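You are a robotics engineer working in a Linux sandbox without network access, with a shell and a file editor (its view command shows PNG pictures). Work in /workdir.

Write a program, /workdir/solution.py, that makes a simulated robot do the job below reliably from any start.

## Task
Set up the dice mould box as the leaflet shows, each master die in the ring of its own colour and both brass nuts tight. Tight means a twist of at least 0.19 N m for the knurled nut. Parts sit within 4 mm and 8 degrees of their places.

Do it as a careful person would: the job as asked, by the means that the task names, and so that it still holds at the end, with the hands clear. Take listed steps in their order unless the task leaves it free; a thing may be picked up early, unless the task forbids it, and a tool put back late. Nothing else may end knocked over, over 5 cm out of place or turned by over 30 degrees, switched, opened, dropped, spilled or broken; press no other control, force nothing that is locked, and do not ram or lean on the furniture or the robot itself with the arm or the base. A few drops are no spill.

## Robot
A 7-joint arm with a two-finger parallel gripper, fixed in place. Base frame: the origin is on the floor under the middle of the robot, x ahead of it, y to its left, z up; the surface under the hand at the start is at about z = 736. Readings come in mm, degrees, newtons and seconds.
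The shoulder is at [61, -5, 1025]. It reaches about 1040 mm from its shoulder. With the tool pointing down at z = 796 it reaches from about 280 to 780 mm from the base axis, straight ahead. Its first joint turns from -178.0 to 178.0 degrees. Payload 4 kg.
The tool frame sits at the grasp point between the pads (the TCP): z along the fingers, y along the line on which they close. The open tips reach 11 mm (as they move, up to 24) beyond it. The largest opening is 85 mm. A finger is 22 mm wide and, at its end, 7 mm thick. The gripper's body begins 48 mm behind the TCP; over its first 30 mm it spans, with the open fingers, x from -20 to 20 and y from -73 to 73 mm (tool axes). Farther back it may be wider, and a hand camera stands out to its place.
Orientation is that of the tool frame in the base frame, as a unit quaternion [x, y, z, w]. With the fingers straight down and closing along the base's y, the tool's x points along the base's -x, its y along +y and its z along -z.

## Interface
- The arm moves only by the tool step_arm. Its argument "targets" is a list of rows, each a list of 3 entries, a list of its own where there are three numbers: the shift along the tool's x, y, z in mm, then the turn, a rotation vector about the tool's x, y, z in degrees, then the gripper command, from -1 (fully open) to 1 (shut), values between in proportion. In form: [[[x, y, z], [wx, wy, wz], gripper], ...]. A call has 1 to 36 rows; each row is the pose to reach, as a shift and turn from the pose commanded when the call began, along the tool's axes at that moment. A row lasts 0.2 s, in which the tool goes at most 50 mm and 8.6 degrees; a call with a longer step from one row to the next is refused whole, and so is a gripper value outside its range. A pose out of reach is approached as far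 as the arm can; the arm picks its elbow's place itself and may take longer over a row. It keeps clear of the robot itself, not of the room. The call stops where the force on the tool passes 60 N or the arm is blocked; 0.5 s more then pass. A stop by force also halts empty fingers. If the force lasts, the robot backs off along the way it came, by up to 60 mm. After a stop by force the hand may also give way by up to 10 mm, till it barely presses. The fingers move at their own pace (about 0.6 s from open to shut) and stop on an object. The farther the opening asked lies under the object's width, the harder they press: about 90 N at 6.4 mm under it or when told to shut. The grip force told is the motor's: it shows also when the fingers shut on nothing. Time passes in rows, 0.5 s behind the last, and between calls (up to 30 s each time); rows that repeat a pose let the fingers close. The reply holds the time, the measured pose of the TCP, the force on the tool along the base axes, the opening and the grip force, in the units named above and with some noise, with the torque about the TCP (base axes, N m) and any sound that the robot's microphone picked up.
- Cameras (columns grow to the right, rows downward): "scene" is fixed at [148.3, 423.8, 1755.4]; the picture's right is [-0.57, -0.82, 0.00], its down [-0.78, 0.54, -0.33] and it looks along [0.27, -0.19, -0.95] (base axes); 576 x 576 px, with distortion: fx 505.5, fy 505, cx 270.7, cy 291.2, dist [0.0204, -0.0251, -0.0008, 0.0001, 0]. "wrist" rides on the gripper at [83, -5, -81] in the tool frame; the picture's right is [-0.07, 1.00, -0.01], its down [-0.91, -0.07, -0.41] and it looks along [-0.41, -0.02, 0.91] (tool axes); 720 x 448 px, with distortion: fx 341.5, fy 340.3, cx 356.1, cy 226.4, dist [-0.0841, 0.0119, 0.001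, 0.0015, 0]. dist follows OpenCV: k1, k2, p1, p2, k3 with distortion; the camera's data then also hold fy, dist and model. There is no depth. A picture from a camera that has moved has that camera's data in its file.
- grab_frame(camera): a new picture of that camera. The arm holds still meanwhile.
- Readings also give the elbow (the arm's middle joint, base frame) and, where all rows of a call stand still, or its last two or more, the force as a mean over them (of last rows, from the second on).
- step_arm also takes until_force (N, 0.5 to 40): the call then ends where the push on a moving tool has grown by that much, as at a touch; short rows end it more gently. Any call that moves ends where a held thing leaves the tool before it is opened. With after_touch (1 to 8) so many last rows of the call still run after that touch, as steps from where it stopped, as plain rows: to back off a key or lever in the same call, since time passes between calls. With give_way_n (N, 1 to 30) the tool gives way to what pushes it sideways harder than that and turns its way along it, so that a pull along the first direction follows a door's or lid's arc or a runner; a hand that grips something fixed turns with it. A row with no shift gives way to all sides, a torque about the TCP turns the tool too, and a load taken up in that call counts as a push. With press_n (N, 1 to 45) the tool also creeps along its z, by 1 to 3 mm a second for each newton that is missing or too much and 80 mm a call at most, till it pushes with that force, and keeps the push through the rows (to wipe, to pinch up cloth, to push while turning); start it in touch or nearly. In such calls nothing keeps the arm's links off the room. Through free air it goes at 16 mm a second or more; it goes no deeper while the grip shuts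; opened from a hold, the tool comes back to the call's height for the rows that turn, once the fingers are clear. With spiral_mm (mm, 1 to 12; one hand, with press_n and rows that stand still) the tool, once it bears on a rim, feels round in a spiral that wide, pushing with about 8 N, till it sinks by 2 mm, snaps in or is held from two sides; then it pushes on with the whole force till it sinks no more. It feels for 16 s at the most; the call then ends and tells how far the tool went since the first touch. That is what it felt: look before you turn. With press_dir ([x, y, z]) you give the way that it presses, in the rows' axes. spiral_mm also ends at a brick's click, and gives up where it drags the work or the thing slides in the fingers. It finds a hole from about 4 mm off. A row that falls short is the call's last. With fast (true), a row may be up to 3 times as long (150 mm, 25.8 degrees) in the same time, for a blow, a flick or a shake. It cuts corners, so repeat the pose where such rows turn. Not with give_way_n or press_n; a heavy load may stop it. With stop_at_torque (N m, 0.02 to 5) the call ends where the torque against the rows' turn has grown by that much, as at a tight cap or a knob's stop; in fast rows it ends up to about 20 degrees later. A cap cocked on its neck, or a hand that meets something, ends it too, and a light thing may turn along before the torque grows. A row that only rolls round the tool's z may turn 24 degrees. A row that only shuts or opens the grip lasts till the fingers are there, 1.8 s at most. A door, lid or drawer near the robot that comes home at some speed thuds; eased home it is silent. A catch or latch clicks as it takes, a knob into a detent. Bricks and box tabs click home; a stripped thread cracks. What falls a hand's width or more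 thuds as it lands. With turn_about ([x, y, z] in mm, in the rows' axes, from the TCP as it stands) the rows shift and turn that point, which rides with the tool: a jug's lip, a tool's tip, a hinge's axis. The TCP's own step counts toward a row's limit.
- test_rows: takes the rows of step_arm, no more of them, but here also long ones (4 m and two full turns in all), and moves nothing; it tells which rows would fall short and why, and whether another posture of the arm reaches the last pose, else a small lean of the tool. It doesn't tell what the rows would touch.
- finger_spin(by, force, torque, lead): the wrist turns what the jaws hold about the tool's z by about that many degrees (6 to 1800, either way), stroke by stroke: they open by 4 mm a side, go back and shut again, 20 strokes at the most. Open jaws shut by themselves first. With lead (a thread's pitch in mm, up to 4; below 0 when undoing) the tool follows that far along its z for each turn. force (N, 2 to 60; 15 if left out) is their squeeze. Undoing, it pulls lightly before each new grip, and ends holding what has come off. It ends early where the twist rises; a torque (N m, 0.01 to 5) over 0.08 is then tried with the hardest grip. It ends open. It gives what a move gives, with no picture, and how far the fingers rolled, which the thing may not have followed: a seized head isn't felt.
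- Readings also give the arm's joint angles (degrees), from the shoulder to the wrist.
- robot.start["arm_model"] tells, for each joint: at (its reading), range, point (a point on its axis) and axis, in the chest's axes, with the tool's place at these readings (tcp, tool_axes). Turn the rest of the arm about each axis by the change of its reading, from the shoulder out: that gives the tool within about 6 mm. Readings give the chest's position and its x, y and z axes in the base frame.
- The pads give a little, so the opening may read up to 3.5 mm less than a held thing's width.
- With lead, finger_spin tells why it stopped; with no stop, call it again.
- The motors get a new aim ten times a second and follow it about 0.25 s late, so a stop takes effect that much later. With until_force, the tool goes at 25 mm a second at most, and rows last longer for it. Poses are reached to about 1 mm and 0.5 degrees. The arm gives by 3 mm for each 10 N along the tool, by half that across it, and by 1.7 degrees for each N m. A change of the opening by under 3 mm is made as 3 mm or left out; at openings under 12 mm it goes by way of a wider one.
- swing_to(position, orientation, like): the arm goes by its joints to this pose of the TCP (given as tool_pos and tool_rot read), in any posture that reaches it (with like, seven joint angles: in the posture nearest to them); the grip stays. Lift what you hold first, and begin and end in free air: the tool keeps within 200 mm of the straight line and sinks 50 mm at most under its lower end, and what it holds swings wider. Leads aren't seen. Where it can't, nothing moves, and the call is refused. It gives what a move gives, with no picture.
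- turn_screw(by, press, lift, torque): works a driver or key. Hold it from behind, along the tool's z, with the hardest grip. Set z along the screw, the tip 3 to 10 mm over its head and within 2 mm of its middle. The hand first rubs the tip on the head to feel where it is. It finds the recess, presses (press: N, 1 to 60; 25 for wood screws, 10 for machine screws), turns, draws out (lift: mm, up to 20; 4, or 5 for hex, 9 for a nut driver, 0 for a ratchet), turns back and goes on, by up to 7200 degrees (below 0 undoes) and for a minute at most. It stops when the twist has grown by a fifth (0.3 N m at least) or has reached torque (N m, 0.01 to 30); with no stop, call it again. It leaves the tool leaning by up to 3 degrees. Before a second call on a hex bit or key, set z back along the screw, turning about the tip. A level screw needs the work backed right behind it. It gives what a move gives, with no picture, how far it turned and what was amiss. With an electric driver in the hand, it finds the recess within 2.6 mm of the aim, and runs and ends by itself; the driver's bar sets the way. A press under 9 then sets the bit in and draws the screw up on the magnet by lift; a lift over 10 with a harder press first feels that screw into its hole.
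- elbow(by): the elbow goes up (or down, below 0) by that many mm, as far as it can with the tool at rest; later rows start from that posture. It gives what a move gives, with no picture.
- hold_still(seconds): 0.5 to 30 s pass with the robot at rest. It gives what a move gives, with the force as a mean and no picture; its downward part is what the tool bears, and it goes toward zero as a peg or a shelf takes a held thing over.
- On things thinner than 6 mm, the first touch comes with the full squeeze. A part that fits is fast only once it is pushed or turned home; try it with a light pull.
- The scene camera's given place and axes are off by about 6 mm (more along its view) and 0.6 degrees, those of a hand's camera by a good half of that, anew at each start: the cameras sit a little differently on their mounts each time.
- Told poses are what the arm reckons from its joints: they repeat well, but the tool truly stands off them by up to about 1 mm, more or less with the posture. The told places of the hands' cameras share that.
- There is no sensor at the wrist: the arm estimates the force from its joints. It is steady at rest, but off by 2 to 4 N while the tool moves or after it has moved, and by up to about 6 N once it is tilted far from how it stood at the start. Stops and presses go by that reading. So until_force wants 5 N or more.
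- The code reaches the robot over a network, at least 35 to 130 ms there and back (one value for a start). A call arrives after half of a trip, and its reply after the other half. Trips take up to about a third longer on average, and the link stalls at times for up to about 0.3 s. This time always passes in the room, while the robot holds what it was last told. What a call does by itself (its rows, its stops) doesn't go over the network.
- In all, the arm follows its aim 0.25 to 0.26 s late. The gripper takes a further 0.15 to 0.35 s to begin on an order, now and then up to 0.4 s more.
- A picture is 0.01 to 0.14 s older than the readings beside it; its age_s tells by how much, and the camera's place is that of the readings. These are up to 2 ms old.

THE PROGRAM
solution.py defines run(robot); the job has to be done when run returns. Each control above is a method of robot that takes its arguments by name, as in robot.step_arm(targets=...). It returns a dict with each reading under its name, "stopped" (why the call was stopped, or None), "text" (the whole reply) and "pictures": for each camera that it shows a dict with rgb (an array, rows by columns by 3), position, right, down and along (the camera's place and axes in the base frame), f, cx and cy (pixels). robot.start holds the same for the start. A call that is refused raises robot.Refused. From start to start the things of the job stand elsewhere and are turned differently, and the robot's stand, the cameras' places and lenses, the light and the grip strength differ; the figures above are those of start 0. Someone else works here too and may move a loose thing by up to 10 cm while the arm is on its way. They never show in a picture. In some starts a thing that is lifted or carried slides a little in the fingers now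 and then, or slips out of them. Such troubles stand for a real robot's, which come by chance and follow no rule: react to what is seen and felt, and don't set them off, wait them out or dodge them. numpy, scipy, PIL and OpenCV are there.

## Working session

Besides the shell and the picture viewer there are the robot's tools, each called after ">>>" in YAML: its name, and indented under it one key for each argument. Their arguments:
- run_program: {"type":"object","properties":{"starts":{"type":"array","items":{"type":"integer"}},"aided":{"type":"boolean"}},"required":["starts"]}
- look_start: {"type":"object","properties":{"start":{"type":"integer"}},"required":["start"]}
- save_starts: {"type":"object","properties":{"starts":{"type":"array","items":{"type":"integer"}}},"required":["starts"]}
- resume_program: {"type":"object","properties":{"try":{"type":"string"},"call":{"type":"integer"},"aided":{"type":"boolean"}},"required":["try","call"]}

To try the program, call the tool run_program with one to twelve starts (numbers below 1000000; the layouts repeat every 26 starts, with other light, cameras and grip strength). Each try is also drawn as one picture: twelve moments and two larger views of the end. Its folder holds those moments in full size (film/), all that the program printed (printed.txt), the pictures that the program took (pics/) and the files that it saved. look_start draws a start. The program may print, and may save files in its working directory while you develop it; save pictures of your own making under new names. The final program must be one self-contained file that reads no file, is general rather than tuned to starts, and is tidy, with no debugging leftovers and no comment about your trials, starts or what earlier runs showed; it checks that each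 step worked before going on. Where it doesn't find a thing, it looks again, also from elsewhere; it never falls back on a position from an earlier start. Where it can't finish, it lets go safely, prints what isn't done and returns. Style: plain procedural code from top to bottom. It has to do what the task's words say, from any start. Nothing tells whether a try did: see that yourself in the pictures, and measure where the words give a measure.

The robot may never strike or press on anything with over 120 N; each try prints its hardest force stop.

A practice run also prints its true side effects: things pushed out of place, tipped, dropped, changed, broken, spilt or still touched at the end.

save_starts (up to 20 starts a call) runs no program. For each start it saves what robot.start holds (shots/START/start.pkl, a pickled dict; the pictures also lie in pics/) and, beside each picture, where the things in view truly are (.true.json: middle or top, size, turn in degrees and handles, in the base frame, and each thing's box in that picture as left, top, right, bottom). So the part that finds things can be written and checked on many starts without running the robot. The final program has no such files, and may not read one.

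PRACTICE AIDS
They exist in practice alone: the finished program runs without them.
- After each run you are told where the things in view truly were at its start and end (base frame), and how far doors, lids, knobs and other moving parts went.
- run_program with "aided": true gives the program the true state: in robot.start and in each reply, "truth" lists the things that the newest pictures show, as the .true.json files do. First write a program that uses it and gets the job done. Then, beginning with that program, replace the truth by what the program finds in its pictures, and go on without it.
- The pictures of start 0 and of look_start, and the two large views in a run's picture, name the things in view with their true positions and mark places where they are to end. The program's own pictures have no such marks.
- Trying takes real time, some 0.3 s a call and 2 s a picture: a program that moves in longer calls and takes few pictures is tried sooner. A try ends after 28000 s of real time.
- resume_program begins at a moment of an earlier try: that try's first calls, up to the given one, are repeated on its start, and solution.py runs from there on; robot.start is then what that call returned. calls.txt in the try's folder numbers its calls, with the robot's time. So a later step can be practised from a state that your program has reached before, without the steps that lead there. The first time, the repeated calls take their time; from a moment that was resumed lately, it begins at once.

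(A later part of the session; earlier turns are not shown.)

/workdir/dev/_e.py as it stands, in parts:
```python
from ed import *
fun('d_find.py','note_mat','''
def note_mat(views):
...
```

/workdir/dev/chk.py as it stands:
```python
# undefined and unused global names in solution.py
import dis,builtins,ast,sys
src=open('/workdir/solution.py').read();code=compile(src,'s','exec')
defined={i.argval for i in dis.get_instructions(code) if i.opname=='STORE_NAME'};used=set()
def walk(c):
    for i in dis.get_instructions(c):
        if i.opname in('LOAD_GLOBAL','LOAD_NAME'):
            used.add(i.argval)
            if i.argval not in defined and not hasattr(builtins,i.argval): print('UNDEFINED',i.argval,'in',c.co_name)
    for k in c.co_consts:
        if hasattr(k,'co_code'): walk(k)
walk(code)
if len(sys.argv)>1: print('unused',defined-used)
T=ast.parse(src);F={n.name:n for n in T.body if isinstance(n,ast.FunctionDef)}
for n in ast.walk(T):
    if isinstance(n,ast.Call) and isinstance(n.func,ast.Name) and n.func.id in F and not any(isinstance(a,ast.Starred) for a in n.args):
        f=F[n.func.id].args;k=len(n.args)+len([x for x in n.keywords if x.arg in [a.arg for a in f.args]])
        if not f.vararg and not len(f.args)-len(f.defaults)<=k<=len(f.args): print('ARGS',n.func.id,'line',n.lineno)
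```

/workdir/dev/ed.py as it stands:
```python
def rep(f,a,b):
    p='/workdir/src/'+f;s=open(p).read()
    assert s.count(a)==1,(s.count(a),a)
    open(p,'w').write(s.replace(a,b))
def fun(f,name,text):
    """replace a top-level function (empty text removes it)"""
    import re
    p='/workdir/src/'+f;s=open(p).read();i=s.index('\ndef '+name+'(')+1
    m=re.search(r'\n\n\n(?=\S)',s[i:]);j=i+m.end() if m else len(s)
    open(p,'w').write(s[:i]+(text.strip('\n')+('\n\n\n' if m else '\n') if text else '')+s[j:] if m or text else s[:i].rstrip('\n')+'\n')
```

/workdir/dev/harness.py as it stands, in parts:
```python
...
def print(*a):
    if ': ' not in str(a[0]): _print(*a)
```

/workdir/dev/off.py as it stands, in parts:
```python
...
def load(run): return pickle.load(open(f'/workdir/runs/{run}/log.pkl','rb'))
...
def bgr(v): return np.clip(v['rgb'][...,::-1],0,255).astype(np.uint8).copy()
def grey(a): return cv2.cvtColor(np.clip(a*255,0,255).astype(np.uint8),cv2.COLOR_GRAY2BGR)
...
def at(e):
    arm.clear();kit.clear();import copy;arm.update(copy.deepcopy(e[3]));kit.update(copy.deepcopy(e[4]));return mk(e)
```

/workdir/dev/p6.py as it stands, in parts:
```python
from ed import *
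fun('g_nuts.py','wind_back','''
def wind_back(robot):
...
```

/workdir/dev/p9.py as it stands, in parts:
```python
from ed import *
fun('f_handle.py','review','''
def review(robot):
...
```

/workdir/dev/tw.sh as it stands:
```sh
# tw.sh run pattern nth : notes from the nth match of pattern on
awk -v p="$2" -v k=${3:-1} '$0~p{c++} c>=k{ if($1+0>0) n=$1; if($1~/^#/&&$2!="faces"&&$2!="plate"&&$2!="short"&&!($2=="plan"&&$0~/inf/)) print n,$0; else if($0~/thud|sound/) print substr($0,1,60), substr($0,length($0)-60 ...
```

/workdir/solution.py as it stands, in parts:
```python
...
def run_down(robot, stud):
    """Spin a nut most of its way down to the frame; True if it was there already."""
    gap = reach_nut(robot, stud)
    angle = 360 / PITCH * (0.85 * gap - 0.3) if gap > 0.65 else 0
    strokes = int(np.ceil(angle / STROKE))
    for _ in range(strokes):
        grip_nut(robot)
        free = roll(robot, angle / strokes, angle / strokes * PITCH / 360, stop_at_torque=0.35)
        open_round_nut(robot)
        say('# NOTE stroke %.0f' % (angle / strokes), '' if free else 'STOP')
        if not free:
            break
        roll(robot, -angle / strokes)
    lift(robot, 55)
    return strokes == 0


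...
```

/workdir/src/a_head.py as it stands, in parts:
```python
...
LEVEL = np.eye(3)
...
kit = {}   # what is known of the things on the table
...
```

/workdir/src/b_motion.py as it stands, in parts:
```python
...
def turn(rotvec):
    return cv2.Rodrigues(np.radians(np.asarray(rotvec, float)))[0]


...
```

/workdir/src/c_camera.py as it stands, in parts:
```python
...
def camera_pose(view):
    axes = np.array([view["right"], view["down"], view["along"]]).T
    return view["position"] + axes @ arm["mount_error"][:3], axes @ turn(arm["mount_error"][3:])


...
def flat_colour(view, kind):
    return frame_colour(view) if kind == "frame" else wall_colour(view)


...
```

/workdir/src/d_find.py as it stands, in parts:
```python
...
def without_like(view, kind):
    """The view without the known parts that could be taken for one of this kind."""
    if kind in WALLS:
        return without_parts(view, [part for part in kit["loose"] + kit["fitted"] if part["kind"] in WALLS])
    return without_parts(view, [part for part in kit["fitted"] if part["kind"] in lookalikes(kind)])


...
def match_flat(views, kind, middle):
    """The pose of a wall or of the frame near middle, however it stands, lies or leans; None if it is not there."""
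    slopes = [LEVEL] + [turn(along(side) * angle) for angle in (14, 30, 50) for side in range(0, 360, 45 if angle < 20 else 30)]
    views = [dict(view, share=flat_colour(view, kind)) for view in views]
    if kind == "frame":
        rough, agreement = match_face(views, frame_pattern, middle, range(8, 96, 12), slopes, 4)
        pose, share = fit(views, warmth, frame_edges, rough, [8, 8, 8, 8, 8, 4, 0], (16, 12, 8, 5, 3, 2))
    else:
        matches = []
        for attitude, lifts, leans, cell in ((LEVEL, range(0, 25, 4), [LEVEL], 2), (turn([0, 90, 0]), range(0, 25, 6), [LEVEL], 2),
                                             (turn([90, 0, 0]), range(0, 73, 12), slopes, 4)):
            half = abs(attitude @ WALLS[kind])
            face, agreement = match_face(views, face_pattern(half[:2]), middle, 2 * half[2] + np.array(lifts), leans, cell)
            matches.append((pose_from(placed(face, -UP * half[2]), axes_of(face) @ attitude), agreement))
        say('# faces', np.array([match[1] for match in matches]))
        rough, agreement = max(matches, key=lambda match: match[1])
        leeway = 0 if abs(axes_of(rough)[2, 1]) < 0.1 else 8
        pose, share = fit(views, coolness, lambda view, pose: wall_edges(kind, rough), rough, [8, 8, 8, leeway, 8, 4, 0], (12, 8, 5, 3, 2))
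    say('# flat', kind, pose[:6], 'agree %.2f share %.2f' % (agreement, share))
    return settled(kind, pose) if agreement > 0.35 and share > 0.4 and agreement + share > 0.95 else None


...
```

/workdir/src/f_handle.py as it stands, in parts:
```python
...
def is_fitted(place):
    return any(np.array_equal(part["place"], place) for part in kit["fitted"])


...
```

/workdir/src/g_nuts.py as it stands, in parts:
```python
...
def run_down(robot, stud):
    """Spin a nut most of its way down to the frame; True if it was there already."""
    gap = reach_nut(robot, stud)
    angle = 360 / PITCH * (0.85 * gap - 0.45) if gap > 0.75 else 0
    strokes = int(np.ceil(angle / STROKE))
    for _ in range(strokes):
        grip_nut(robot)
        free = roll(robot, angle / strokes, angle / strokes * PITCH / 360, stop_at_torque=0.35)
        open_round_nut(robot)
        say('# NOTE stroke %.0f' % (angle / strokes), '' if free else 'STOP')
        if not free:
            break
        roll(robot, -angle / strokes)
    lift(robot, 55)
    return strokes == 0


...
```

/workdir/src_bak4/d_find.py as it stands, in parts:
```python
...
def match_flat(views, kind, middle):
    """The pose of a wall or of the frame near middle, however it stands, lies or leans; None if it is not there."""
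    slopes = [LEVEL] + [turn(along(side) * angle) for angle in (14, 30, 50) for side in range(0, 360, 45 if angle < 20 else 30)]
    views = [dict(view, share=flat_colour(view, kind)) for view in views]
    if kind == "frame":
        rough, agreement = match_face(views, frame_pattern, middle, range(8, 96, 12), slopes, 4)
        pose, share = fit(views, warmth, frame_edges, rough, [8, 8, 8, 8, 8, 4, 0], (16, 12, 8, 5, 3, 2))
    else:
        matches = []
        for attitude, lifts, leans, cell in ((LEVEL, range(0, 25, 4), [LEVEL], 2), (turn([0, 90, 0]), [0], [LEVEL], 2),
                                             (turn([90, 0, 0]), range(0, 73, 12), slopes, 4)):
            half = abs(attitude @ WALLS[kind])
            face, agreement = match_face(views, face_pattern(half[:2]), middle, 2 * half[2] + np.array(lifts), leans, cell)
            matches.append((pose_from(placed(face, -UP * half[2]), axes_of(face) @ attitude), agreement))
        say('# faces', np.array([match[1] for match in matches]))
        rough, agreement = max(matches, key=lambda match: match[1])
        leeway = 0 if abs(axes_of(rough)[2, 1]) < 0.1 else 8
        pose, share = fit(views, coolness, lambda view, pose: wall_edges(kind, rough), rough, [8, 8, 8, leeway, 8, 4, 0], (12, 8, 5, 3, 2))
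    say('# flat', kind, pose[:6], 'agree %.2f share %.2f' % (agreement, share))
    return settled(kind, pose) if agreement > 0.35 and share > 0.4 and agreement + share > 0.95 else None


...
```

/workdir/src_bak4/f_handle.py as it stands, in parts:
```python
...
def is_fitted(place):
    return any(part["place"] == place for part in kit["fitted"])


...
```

View /workdir/runs/040_start301/film.png

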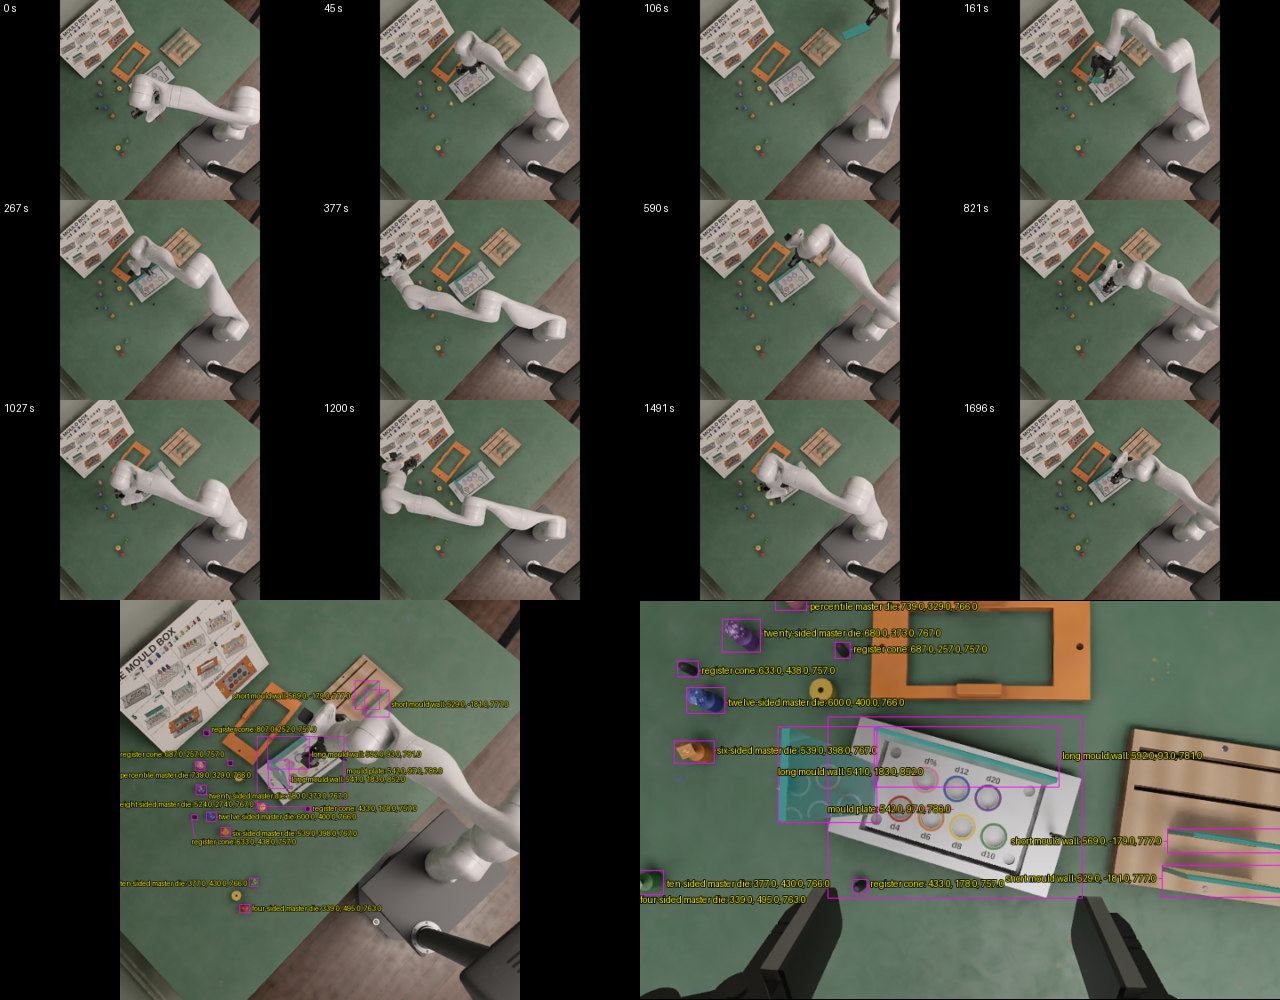

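```bash
cd /workdir/dev; python3 - <<'E'
from ed import *
rep('g_nuts.py','(0.85 * gap - 0.3) if gap > 0.65 else 0','(0.85 * gap - 0.45) if gap > 0.75 else 0')
rep('f_handle.py','return any(part["place"] == place for part in kit["fitted"])','return any(np.array_equal(part["place"], place) for part in kit["fitted"])')
rep('d_find.py','(turn([0, 90, 0]), [0], [LEVEL], 2),','(turn([0, 90, 0]), range(0, 25, 6), [LEVEL], 2),')
E
sh tw.sh 040_start301 "slipped" 1 14; cat > w9.py <<'E'
from off import *
L=load(sys.argv[1]);kind=sys.argv[2]
I=[i for i,e in enumerate(L) if e[0].endswith('examine') and e[5]>int(sys.argv[3])]
for j in range(0,3*int(sys.argv[4]),3):
    V=[without_like(at(L[i]),kind) for i in I[j:j+3]]
    A=0;b=0
    for v in V:
        o,ax=camera_pose(v);M=np.eye(3)-np.outer(ax[:,2],ax[:,2]);A=A+M;b=b+M@o
    m=np.linalg.solve(A,b);print(L[I[j]][5],'middle',m,match_flat(V,kind,m))
    if j==0: cv2.imwrite('/workdir/m1.png',cv2.resize(np.vstack([np.hstack([bgr(v) for v in V]),np.hstack([grey(flat_colour(v,kind)*v['open']) for v in V])]),None,fx=.5,fy=.5))
E
python3 w9.py 040_start301 "long wall" 130 3
```

```text
 # SETBACK topple it slipped out of the fingers
62 # flat long wall [ 521 -416 746 88 0 72]
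62 # plan long wall 7 64 70 [548 184. 753] 86 [-106 -20. -0. ]
71 # NOTE refused swing [28 37 0. 64 17 89 71]
82 ## fitting a long wall 172.9
98 # flat long wall [541 182 844 -0. 89 10]
98 # plan long wall 3 15 0 [593 93 756] 86 [-85 0. 0. ]
102 # wall [-0 -0 0. 0. 0. 0 0. ] 0.9431818181818182
123 # NOTE proud 0.2
125 ## topple 273.2
152 # flat long wall [537 186 838 0. 94 11]
164 # flat long wall [529 186 830 0. 94 11]
177 # flat long wall [891 292 839 0. 98 83]
190 # flat long wall [875 286 832 -0. 89 77]
# faces [0.28 0.55 0.31]
# flat long wall [541.03 183.11 851.52   0.    90.22  10.39] agree 0.55 share 0.83
144 middle [531.7  261.12 773.8 ] [541.03 183.11 852.07   0.    90.    10.39   0.96]
# faces [0.32 0.64 0.27]
# flat long wall [540.49 183.35 852.89  -0.    89.96  10.43] agree 0.64 share 0.91
156 middle [552.81 163.53 773.35] [540.49 183.35 852.07  -0.    90.    10.43   0.96]
# faces [0.13 0.29 0.14]
# flat long wall [889.67 304.8  857.27   0.    87.66  85.57] agree 0.29 share 0.29
169 middle [970.49 371.5  842.2 ] None
```

```bash
cd /workdir; ls; ls src dev; wc -l src/*; cat dev/mk.sh; cat dev/harness.py; cat dev/inj.py
```

```text
__pycache__
dev
m1.png
m2.png
m3.png
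pics
runs
shots
solution.py
src
src_bak1
src_bak2
src_bak3
src_bak4
src_old
start0
dev:
_e.py
_gen.py
_inj.py
_res.py
a1.py
a2.py
a3.py
cam0.py
chk.py
cones.pkl
cr.py
dbg.py
ds.pkl
ds.py
e1.py
e2.py
e3.py
e4.py
e5.py
e6.py
ed.py
ends.pkl
gen.sh
h1.py
h2.py
harness.py
inj.py
k1.py
k2.py
k3.py
lib0.py
mk.sh
mont.py
n1.py
n10.py
n2.py
n3.py
n3c.py
n4.py
n5.py
n6.py
n7.py
n8.py
n9.py
nt.sh
nuts.pkl
nx.py
off.py
p1.py
p2.py
p3.py
p4.py
p5.py
p6.py
p7.py
p8.py
p9.py
pics.py
q0.pkl
q1.py
q2.py
res.py
s1.py
s2.py
sum.py
t1.py
t10.py
t11.py
t12.py
t2.py
t3.py
t4.py
t5.out
t5.py
t6.py
t7.py
t8.py
t9.py
t9a.out
t9b.out
takes.pkl
tr.sh
tw.sh
v1.py
v2.py
v3.py
v4.py
w1.py
w2.py
w3.py
w9.py
walls.pkl
x1.py
x10.py
x11.py
x12.py
x13.py
x14.py
x15.py
x2.py
x3.py
x4.py
x5.py
x6.py
x7.py
x8.py
x9.py

src:
a_head.py
b_motion.py
c_camera.py
d_find.py
e_plan.py
f_handle.py
g_nuts.py
z_run.py
   75 src/a_head.py
  285 src/b_motion.py
  334 src/c_camera.py
  426 src/d_find.py
  218 src/e_plan.py
  308 src/f_handle.py
  101 src/g_nuts.py
   43 src/z_run.py
 1790 total
cd /workdir; cat src/[a-z]_*.py $1 dev/dbg.py > solution.py; python3 dev/chk.py
SEED=1;WHEN=(0.5,6);CHANCE={'long wall':.5,'short wall':.5,'frame':.8,'nut':.5,'die':.5,'cone':.5}
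ATTEMPTS=10
_persist=persist
FAILED=[]
def persist(robot,name,action,*a):
    if action is fit_part and a[1] in FAILED: return True
    if len(FAILED)>1 or FAILED and action is work_nut: return False
    ok=_persist(robot,name,action,*a)
    if not ok and action is fit_part: FAILED.append(a[1]);say('# NOTE GAVE UP',name);_print('GAVE UP',name);return True
    return ok
_print=print
def print(*a):
    if ': ' not in str(a[0]): _print(*a)


# ---- development: emulated slips
INJ=dict(held=None,due=None,rng=None,n={})
def inject(s,name,k):
    r=s.r;h=arm.get('held')
    if not h or name not in('step_arm','swing_to'): return None
    if INJ['rng'] is None: INJ['rng']=np.random.default_rng(SEED+int(abs(kit['plate'][0])))
    rng=INJ['rng'];clock=arm['reading']['clock']
    if h is not INJ['held']:
        key=len(kit['fitted']);INJ['held']=h;INJ['due']=None
        if not INJ['n'].get(key) and rng.random()<CHANCE.get(shape_of(h['part']['kind']),0): INJ['due']=clock+rng.uniform(*WHEN);INJ['n'][key]=1
    if INJ['due'] is None: return None
    g=float(np.clip(1-arm['opening']/42.5,-1,1));o=float(np.clip(1-(h['width']+9)/42.5,-1,1));p0,R0=tool_pose()
    if name=='step_arm':
        rows=k['targets'];T=max(.2*len(rows),np.linalg.norm(rows[-1][0])/25 if 'until_force' in k else 0)+.6
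        if clock+T<INJ['due']: return None
        i=int(np.clip((INJ['due']-clock)/T,0,.99)*len(rows));rows=(rows+[rows[-1]]*3)[:i+3]
        r.step_arm(**dict(k,targets=[[a,b,o if j>=i else c] for j,(a,b,c) in enumerate(rows)]));s.n+=1
    else:
        p1=np.array(k['position']);R1=Rotation.from_quat(k['orientation']).as_matrix()
        h0,h1=wrap(ht(R0)[0]-bearing(p0)),wrap(ht(R1)[0]-bearing(p1));T=1.2+max(np.linalg.norm(p1-p0)/200,abs(h1-h0)/60)
        if clock+T<INJ['due']: return None
        f=np.clip((INJ['due']-clock)/T,0,1);v=(p1-p0)*min(.05,(1-f)/4);p=p0+(p1-p0)*f-v*2
        R=hand(bearing(p)+h0+f*(h1-h0),ht(R0)[1]+f*(ht(R1)[1]-ht(R0)[1]));j=posture(p,R,2)
        if j is None: return None
        r.swing_to(position=p.tolist(),orientation=Rotation.from_matrix(R).as_quat().tolist(),like=j.tolist())
        r.step_arm(targets=[[(v*j@R).tolist(),[0,0,0],o] for j in (1,2,3,4)]);s.n+=2
    say('# NOTE injected drop of',h['part']['kind'],'in',name)
    return r.step_arm(targets=[[[0,0,0],[0,0,0],g]])
```

```bash
cd /workdir; cat src/a_head.py src/b_motion.py src/z_run.py; cat dev/dbg.py
```

```text
"""Sets up the dice mould box: dice, register cones, walls, clamp frame, nuts.

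Lengths are in mm and angles in degrees. The kit's measures are nominal; its
scale, all places and the hand camera's mounting error are measured on the spot.
A pose is [x, y, z, roll, pitch, yaw, scale].
"""
from contextlib import suppress
from functools import lru_cache
from itertools import product

import cv2
import numpy as np
from scipy.ndimage import gaussian_filter1d
from scipy.optimize import least_squares, linear_sum_assignment
from scipy.spatial import cKDTree
from scipy.spatial.transform import Rotation

UP = np.array([0.0, 0.0, 1.0])
LEVEL = np.eye(3)
arm = {}   # the last reading, the commanded pose and opening, what is held, the arm's measures
kit = {}   # what is known of the things on the table

# Half lengths and half widths, places on the plate, and heights.
PLATE = np.array([128.0, 68.0])
GROOVE = np.array([90.35, 52.4])
FRAME = np.array([126.0, 61.0])
WINDOW = np.array([84.0, 46.0])
RACK = np.array([102.3, 85.0])
WALLS = {"long wall": np.array([92.5, 2.5, 28.0]), "short wall": np.array([49.5, 2.5, 28.0])}
SOCKETS = np.array([[36, 19], [0, 19], [-36, 19], [54, -20], [18, -20], [-18, -20], [-54, -20]], float)
CONE_HOLES = np.array([[77, 39], [-77, 39], [77, -39], [-77, -39]], float)
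STUDS = np.array([[114, 0], [-114, 0]], float)
GROOVES = (("long wall", 0, GROOVE[1], 0), ("long wall", 0, -GROOVE[1], 0), ("short wall", GROOVE[0], 0, 90), ("short wall", -GROOVE[0], 0, 90))
SLOTS = (("long wall", -63.0), ("long wall", -21.0), ("short wall", 21.0), ("short wall", 63.0))
PLATE_THICKNESS, RACK_THICKNESS, FRAME_THICKNESS = 18.0, 16.0, 8.0
STUD_HEIGHT, WALL_HEIGHT, FRAME_HEIGHT, SLOT_DEPTH = 66.0, 56.0, 54.0, 12.0

# The round parts: hue range and least saturation; radius and height along the body that is gripped and along the rest.
DICE = ("purple", "blue", "pink", "green", "yellow", "orange", "red")
HUES = {"purple": (248, 298, 0.3), "blue": (205, 246, 0.42), "pink": (300, 345, 0.22), "green": (72, 150, 0.3),
        "yellow": (34, 70, 0.4), "orange": (12, 35, 0.45), "red": (346, 371, 0.28), "nut": (34, 70, 0.4)}
PROFILES = {"die": (((9.5, 0), (11, 1.5), (11, 14)), ((3, 15), (9.5, 26), (9.5, 34), (3, 41))),
            "cone": (((5.4, 0), (6, 0.6), (6, 16), (3, 22)),),
            "nut": (((13.8, 8), (13.8, 19)), ((8, 0), (8, 8)))}
HEIGHTS = {"purple": 43.0, "blue": 41.7, "pink": 40.5, "green": 40.5, "yellow": 42.5, "orange": 44.0, "red": 34.5,
           "cone": 22.0, "nut": 18.7}
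RESTING_PITCHES = {"die": (0, 90), "cone": (0, 90, 180), "nut": (0, 50, 90, 180)}
COUNTS = {"die": 1, "cone": 4, "nut": 2, "long wall": 2, "short wall": 2, "frame": 1}
LOOKALIKES = ("yellow", "nut")

# For each shape: its width in the jaws, the lines along which the pads can bear on it, how far above its underside
# they stay while it is fitted, and how deep it goes into its seat.
WIDTHS = {"die": 22.0, "cone": 12.0, "nut": 26.5, "long wall": 5.0, "short wall": 5.0, "frame": 12.0}
HANDLES = {"die": [((0, 0, 0), (0, 0, 14))], "cone": [((0, 0, 0), (0, 0, 16))], "nut": [((0, 0, 8), (0, 0, 18.5))],
           "long wall": [((x, 0, 8), (x, 0, 28)) for x in (0, 35, -35, 70, -70)],
           "short wall": [((x, 0, 8), (x, 0, 28)) for x in (19, -19, 36, -36)],
           "frame": [((0, y, 0), (0, y, 12)) for y in (-54, 54)]}
PAD_HEIGHTS = {"die": 5.0, "cone": 5.0, "nut": 8.5, "long wall": 36.0, "short wall": 38.0, "frame": 9.5}
SEAT_DEPTHS = {"die": 6.0, "cone": 6.0, "nut": 6.0, "long wall": 10.0, "short wall": 10.0, "frame": 20.0}

ROUGH_TABLE = 740.0    # the table's height till it is measured
CREDIBLE = 0.55        # how well the pictures have to bear out a round part
SHORTFALL = 2.8        # a part that is this near to the bottom of its seat is surely in it
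CLEAR_HEIGHT = 145.0   # the tool travels this far above the table
DRAG = 32.0            # how far a part is drawn along at a time
POLE = 88.0            # how far the arm can turn to the left before it meets the camera's pole
STROKE = 288.0         # one turn of the wrist
PITCH = 1.0            # of the studs
FLATS = 25.7           # a nut reads narrower than this when the flats of its knurl lie on the pads
ATTEMPTS = 24          # at each step
TIGHT = 0.19           # N m


class Setback(Exception):
    """A step did not work out."""


# ---------------------------------------------------------------- poses and shapes

def wrap(angle, period=360):
    return (angle + period / 2) % period - period / 2


def turn(rotvec):
    return cv2.Rodrigues(np.radians(np.asarray(rotvec, float)))[0]


def along(heading):
    return turn([0, 0, heading])[:, 0]


def azimuth(vector):
    return np.degrees(np.arctan2(vector[1], vector[0]))


def axes_of(pose):
    return turn([0, 0, pose[5]]) @ turn([pose[3], pose[4], 0])


def pose_from(origin, axes):
    _, _, z, w = Rotation.from_matrix(axes).as_quat()
    yaw = wrap(2 * azimuth([w, z]))
    return np.r_[origin, Rotation.from_matrix(turn([0, 0, -yaw]) @ axes).as_rotvec(degrees=True)[:2], yaw, kit["scale"]]


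def upright(pose):
    return axes_of(pose)[2, 2] > 0.95


def placed(pose, points):
    return np.asarray(points, float) * pose[6] @ axes_of(pose).T + pose[:3]


def on_plate(place):
    """The pose of a place, [x, y, z, yaw], on the plate."""
    return np.r_[placed(kit["plate"], place[:3]), 0, 0, kit["plate"][5] + place[3], kit["scale"]]


def pose_of(part):
    return on_plate(part["place"]) if "place" in part else part["pose"]


def shape_of(kind):
    return "die" if kind in DICE else kind


def is_round(kind):
    return shape_of(kind) in PROFILES


def lookalikes(kind):
    return LOOKALIKES if kind in LOOKALIKES else (kind,)


def block(low, high, step=(5, 5, 14)):
    """Points that fill a box."""
    ticks = [np.linspace(a, b, int(np.ceil((b - a) / gap)) + 1) for a, b, gap in zip(low, high, step)]
    return np.stack(np.meshgrid(*ticks), -1).reshape(-1, 3)


def box_corners(low, high):
    return np.array([[x, y, z] for x in (low[0], high[0]) for y in (low[1], high[1]) for z in (low[2], high[2])], float)


def circle_edges(centre, radius, height=0.0, count=24):
    """Points along a circle and its outward normals, as rows of six."""
    angles = np.arange(count) * 2 * np.pi / count
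    normals = np.c_[np.cos(angles), np.sin(angles), np.zeros(count)]
    return np.c_[normals * radius + [centre[0], centre[1], height], normals]


def rectangle_edges(half, step=4.0):
    xs, ys = (np.linspace(3 - size, size - 3, max(int(2 * size / step), 5)) for size in half)
    return np.array([[sign * half[0], y, 0, sign, 0, 0] for sign in (1, -1) for y in ys] +
                    [[x, sign * half[1], 0, 0, sign, 0] for sign in (1, -1) for x in xs], float)


def turned_body(profile):
    return np.vstack([circle_edges((0, 0), radius, height, 48)[:, :3] for radius, height in profile])


@lru_cache(maxsize=None)
def pieces(kind):
    """A part as convex clouds of points. Its origin is the middle of a wall, of the frame's top face or of a round part's foot."""
    if kind in WALLS:
        return [block(-WALLS[kind], WALLS[kind], (5, 5, 7))]
    if kind == "frame":
        half = [block((WINDOW[0], -FRAME[1], -FRAME_THICKNESS), (*FRAME, 0)),
                block((-WINDOW[0], WINDOW[1], -FRAME_THICKNESS), (WINDOW[0], FRAME[1], 0)), block((-25, 48, 0), (25, 60, 12))]
        return half + [piece * [-1, -1, 1] for piece in half]
    return [turned_body(profile) for profile in PROFILES[shape_of(kind)]]


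def body(kind, pose):
    return placed(pose, np.vstack(pieces(kind)))


# ---------------------------------------------------------------- the arm

def hand(heading, tilt=0.0):
    """Tool axes with the camera on the side of heading and the fingers swung that way by tilt."""
    return turn([0, 0, heading]) @ turn([0, -tilt, 0]) @ np.diag([1.0, -1.0, -1.0])


def heading_of(axes):
    return azimuth(axes[:, 1]) + 90


def tilt_of(axes):
    return azimuth([-axes[2, 2], axes[2, 0]])


def bearing(point):
    return azimuth(point[:3] - arm["shoulder"])


def tool_pose():
    reading = arm["reading"]
    return np.array(reading["tool_pos"], float), Rotation.from_quat(reading["tool_rot"]).as_matrix()


def tip_reach(opening):
    """How far the finger tips stand beyond the TCP."""
    return np.sqrt(57.0 ** 2 - (opening / 2 - 6) ** 2) - 33


def hand_boxes(opening):
    """Boxes round the fingers (the first six), the gripper's body and the camera, in tool axes."""
    tip, half = tip_reach(opening), opening / 2
    boxes = []
    for width, inner, outer, front, back in ((11, 0, 7.5, 0, 38), (8, 0, 14, 9, 46), (20, -4, 33, 46, 75)):
        boxes.append(([-width, half + inner, tip - back], [width, half + outer, tip - front]))
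        boxes.append(([-width, -half - outer, tip - back], [width, -half - inner, tip - front]))
    boxes += [([-20, -73, -78], [20, 73, -48]), ([-48, -65, -260], [48, 65, -70]), ([40, -35, -150], [112, 35, -65])]
    return np.array(boxes, float)


def learn_arm(start):
    model = start["arm_model"]
    points = np.array(model["point"]) + start["chest position"]
    chain = np.array([points[1], points[3], points[5], np.add(model["tcp"], start["chest position"])])
    arm.update(reading=start, opening=85.0, held=None, mount_error=np.zeros(6), mount_doubt=6.0, balance=np.ones(3),
               limits=np.array(model["range"]), shoulder=np.r_[points[0, :2], points[1, 2]],
               links=np.linalg.norm(np.diff(chain, axis=0), axis=1))
    arm["aim"] = position, axes = tool_pose()
    picture = start["pictures"]["wrist"]
    arm["focal"] = picture["f"]
    arm["camera"] = axes.T @ (picture["position"] - position)
    arm["camera_axes"] = axes.T @ np.array([picture["right"], picture["down"], picture["along"]]).T


def posture(position, axes, spare=8):
    """Elbow-up joint angles for a tool pose, or None if it is out of easy reach."""
    upper, fore, palm = arm["links"]
    wrist = position - palm * axes[:, 2]
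    offset = wrist - arm["shoulder"]
    span = np.linalg.norm(offset)
    if not abs(upper - fore) + spare < span < upper + fore - spare:
        return None
    elbow = np.arccos((span ** 2 - upper ** 2 - fore ** 2) / (2 * upper * fore))
    lean = np.arccos(offset[2] / span) - np.arctan2(fore * np.sin(elbow), upper + fore * np.cos(elbow))
    forearm = turn([0, 0, bearing(wrist)]) @ turn([0, np.degrees(lean + elbow), 0])
    rest = forearm.T @ axes @ turn([0, 0, 180])
    joints = np.r_[bearing(wrist), np.degrees([lean, 0, elbow, -np.arctan2(rest[1, 2], rest[0, 2]),
                                               np.arccos(rest[2, 2]), -np.arctan2(rest[2, 1], -rest[2, 0])])]
    inside = (joints > arm["limits"][:, 0] + spare / 2) & (joints < arm["limits"][:, 1] - spare / 2)
    return joints if inside.all() and joints[0] < POLE - spare and joints[5] > spare + 4 and abs(joints[6]) < 168 - spare else None


def take_reading(reading, aim):
    """Note the reply to a move; True if the move reached its aim."""
    arm["reading"] = reading
    arrived = not reading["stopped"] and "out of reach" not in reading["text"]
    arm["aim"] = aim if arrived else tool_pose()
    if arm["held"] and reading["gripper_width"] < arm["held"]["width"] - 3 and \
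            (reading["grip_force"] < 5 or reading["gripper_width"] < 2):
        kit["doubtful"].append(held_pose()[:3])
        arm["held"] = None
        raise Setback("it slipped out of the fingers")
    return arrived


def held_pose():
    position, axes = tool_pose()
    return pose_from(position + axes @ arm["held"]["origin"], axes @ arm["held"]["axes"])


def step(robot, moves, **options):
    """One step_arm call with these shifts and turns along the tool's axes; True if it ran to its end."""
    position, axes = arm["aim"]
    grip = float(np.clip(1 - arm["opening"] / 42.5, -1, 1))
    rows = [[shift.tolist(), twist.tolist(), grip] for shift, twist in np.array(moves, float)]
    return take_reading(robot.step_arm(targets=rows, **options), (position + axes @ rows[-1][0], axes @ turn(rows[-1][1])))


def glide(robot, position, axes=None, pace=30.0, **options):
    """Straight move, by pace mm a row; True if it ran to its end."""
    while True:
        origin, old_axes = arm["aim"]
        shift = old_axes.T @ (position - origin)
        twist = np.zeros(3) if axes is None else Rotation.from_matrix(old_axes.T @ axes).as_rotvec(degrees=True)
        count = int(max(np.linalg.norm(shift) / pace, np.linalg.norm(twist) / 8)) + 1
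        arrived = step(robot, [(shift * row / count, twist * row / count) for row in range(1, min(count, 36) + 1)], **options)
        if count <= 36 or not arrived:
            return arrived


def lower(robot, height, force, pace):
    """Go straight down to this height or till the tool meets something; returns the height that it got to."""
    position, axes = arm["aim"]
    glide(robot, np.r_[position[:2], height], pace=pace, until_force=force)
    arm["aim"] = np.r_[position[:2], arm["aim"][0][2]], axes
    return tool_pose()[0][2]


def lift(robot, by, pace=20.0):
    glide(robot, arm["aim"][0] + UP * by, pace=pace)


def roll(robot, angle, sink=0.0, pace=23.0, **options):
    """Turn about the tool's own axis (clockwise from above) and sink along it; True if it ran to its end."""
    parts = np.linspace(0, 1, int(abs(angle) / pace) + 2)[1:]
    return step(robot, [(UP * sink * part, UP * angle * part) for part in parts], **options)


def set_jaws(robot, opening):
    arm["opening"] = max(opening, 0.0)
    roll(robot, 0)
    return arm["reading"]["gripper_width"]


def swing(robot, position, axes, splits=2):
    """Move by the joints into the elbow-up posture; a swing that is refused is made in two halves, or at last in a straight line."""
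    joints = posture(position, axes, 2)
    if joints is not None:
        with suppress(robot.Refused):
            return take_reading(robot.swing_to(position=position.tolist(), like=joints.tolist(),
                                               orientation=Rotation.from_matrix(axes).as_quat().tolist()), (position, axes))
    say('# NOTE refused swing', joints)
    if joints is None or not splits:
        return glide(robot, position, axes)
    middle = (arm["aim"][0] + position) / 2
    side, tilt = np.mean([(wrap(heading_of(way) - bearing(place)), tilt_of(way)) for place, way in (arm["aim"], (position, axes))], axis=0)
    halfway = hand(bearing(middle) + side, max(tilt, 0))
    return swing(robot, raised(middle, halfway, 0), halfway, splits - 1) and swing(robot, position, axes, splits - 1)


def raised(position, axes, level):
    """The place above position at that level, shifted in or out as far as the reach demands."""
    above = np.r_[position[:2], max(position[2], level)]
    places = (above + along(bearing(position)) * shift for shift in sorted(range(-200, 200, 5), key=abs))
    return next((place for place in places if posture(place, axes, 4) is not None), above)


def clear_level():
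    """The height at which the empty hand passes over everything, also over a wall that has been stood on end."""
    return max(kit["table"] + CLEAR_HEIGHT, kit["tallest"] + 50)


def travel(robot, position, axes):
    """Go up clear of everything on the table, across, and down to the pose.

    A hand that changes its tilt sags and swings wide on the way, so one that carries something tilts by stages once it is across.
    """
    start, old_axes = arm["aim"]
    level, stages = clear_level() + min(70 * np.linalg.norm(axes[:, 2] - old_axes[:, 2]), 50), []
    if arm["held"]:
        change = tilt_of(axes) - tilt_of(old_axes)
        stages = [axes @ turn([0, -rest, 0]) for rest in np.linspace(change, 0, int(abs(change) / 22) + 1)[:-1]]
        cloud = (body(arm["held"]["part"]["kind"], held_pose()) - start) @ old_axes
        level = kit["table"] + CLEAR_HEIGHT - 30 - min(-30, *((cloud @ way[2]).min() for way in [old_axes, axes] + stages))
        level += min(70 * np.linalg.norm((stages + [axes])[0][:, 2] - old_axes[:, 2]), 50)
    risen, above = raised(start, old_axes, level), raised(position, axes, level)
    arrived = start[2] > level - 5 or glide(robot, risen) or swing(robot, risen, old_axes, 0)
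    for way in [way for way in stages if posture(above, way, 4) is not None] + [axes]:
        arrived = arrived and swing(robot, above, way)
    care = dict(until_force=20) if arm["held"] or position[2] < kit["table"] + CLEAR_HEIGHT - 21 else {}
    if not (arrived and (np.allclose(above, position) or glide(robot, position, axes, **care))):
        kit["off_mat"] = np.vstack([kit["off_mat"], position])
        raise Setback("the arm did not get there")


# ---------------------------------------------------------------- the job

def fitting(places):
    return [(f"fitting the {kind} die" if kind in DICE else f"fitting a {kind}", fit_part, kind, place) for kind, place in places]


def steps():
    """The leaflet's steps in their order, as name, action and arguments.

    The dice and cones are checked, and put right if need be, till the frame covers them. Both nuts are run
    down before either is tightened, since a nut that is tightened alone lifts the frame's other end.
    """
    inside = fitting([(colour, [*SOCKETS[kit["rings"].index(colour)], -SEAT_DEPTHS["die"], 0]) for colour in DICE] +
                     [("cone", [*hole, -SEAT_DEPTHS["cone"], 0]) for hole in CONE_HOLES])
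    walls = [(kind, [x, y, WALL_HEIGHT / 2 - SEAT_DEPTHS[kind], yaw]) for kind, x, y, yaw in GROOVES]
    to_do = list(inside)
    for item in fitting(walls + [("frame", [0, 0, FRAME_HEIGHT, 0])]):
        to_do += [("checking the dice and cones", review)] + inside + [item]
    to_do += fitting([("nut", [*stud, STUD_HEIGHT - SEAT_DEPTHS["nut"], 0]) for stud in STUDS])
    return to_do + [(name, action, stud) for name, action in (("running a nut down", run_down), ("tightening a nut", tighten)) for stud in STUDS]


def run(robot):
    learn_arm(robot.start)
    scene = robot.start["pictures"]["scene"]
    middle = scene["position"] + np.array(scene["along"]) * (ROUGH_TABLE - scene["position"][2]) / scene["along"][2]
    kit.clear()
    kit.update(table=ROUGH_TABLE, middle=middle, scale=1.0, tallest=0.0, off_mat=np.zeros((0, 3)),
               loose=[], fitted=[], doubtful=[], surveys=0, misses=0, reviewed=False)
    if not persist(robot, "finding the kit", survey):
        print("Nothing is done: the mould plate was not found.")
        return
    say('# kit', kit['plate'], arm['mount_error'], kit['rings'], *['\n#  %s %s %.2f' % (p['kind'], p['pose'][:2], p['fitness']) for p in kit['loose']])
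    to_do = steps()
    while to_do and persist(robot, *to_do[0]):
        to_do.pop(0)
    persist(robot, "clearing the hand", look_at, kit["plate"][:3], 330)
    if to_do:
        print("Not done: " + ", ".join(dict.fromkeys(item[0] for item in to_do if not is_fitted(item[-1]))))
    else:
        print("The mould box is set up and both nuts are tight.")


# ---- development wrapper: logs calls and pictures
import pickle,time,traceback
np.set_printoptions(precision=2,suppress=True,linewidth=170)
LOG=[];OUT=[]
def say(*a): OUT.append(' '.join(str(x) for x in a))
def ht(R): return np.degrees([np.arctan2(R[0,1],-R[1,1]),np.arctan2(R[2,0],-R[2,2]),R[2,1]])
class Spy:
    def __init__(s,r): s.r=r;s.start=r.start;s.Refused=r.Refused;s.n=0
    def __getattr__(s,name):
        def call(**k):
            r=globals().get('inject',lambda *a:0)(s,name,k) or getattr(s.r,name)(**k);s.n+=1
            st='/'.join(f.name for f in traceback.extract_stack()[:-1] if f.name in globals() and f.name not in('run','main','step','swing','snapshot','job','persist','fit_part','glide','travel'))
            if name=='grab_frame':
                import copy
                LOG.append((st,r,arm['reading'],copy.deepcopy({a:b for a,b in arm.items() if a!='reading'}),copy.deepcopy(kit),s.n));say(s.n,'PIC',len(LOG)-1,st)
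            elif 'tool_pos' in r:
                R=Rotation.from_quat(r['tool_rot']).as_matrix()
                extra=[l for l in r['text'].split('\n') if l.split(':')[0] not in ('clock','tool_pos','tool_rot','force','torque','gripper_width','grip_force','joint angles','elbow','chest position','chest axes','truth','mean force') and not l.startswith('joints allow')]
                say(s.n,name[:5],st,{a:b for a,b in k.items() if a not in('targets','position','orientation','like')} or '','t',r['clock'],'p',*r['tool_pos'],'h',*ht(R).round(1),'F',*r['force'],'T',*r['torque'],'w',r['gripper_width'],r['grip_force'],*extra)
            return r
        return call
job=run
def run(robot):
    t=time.time()
    try: job(Spy(robot))
    finally:
        pickle.dump(LOG,open('log.pkl','wb'));open('trace.txt','w').write('\n'.join(OUT)+'\n');print('real',round(time.time()-t))
```

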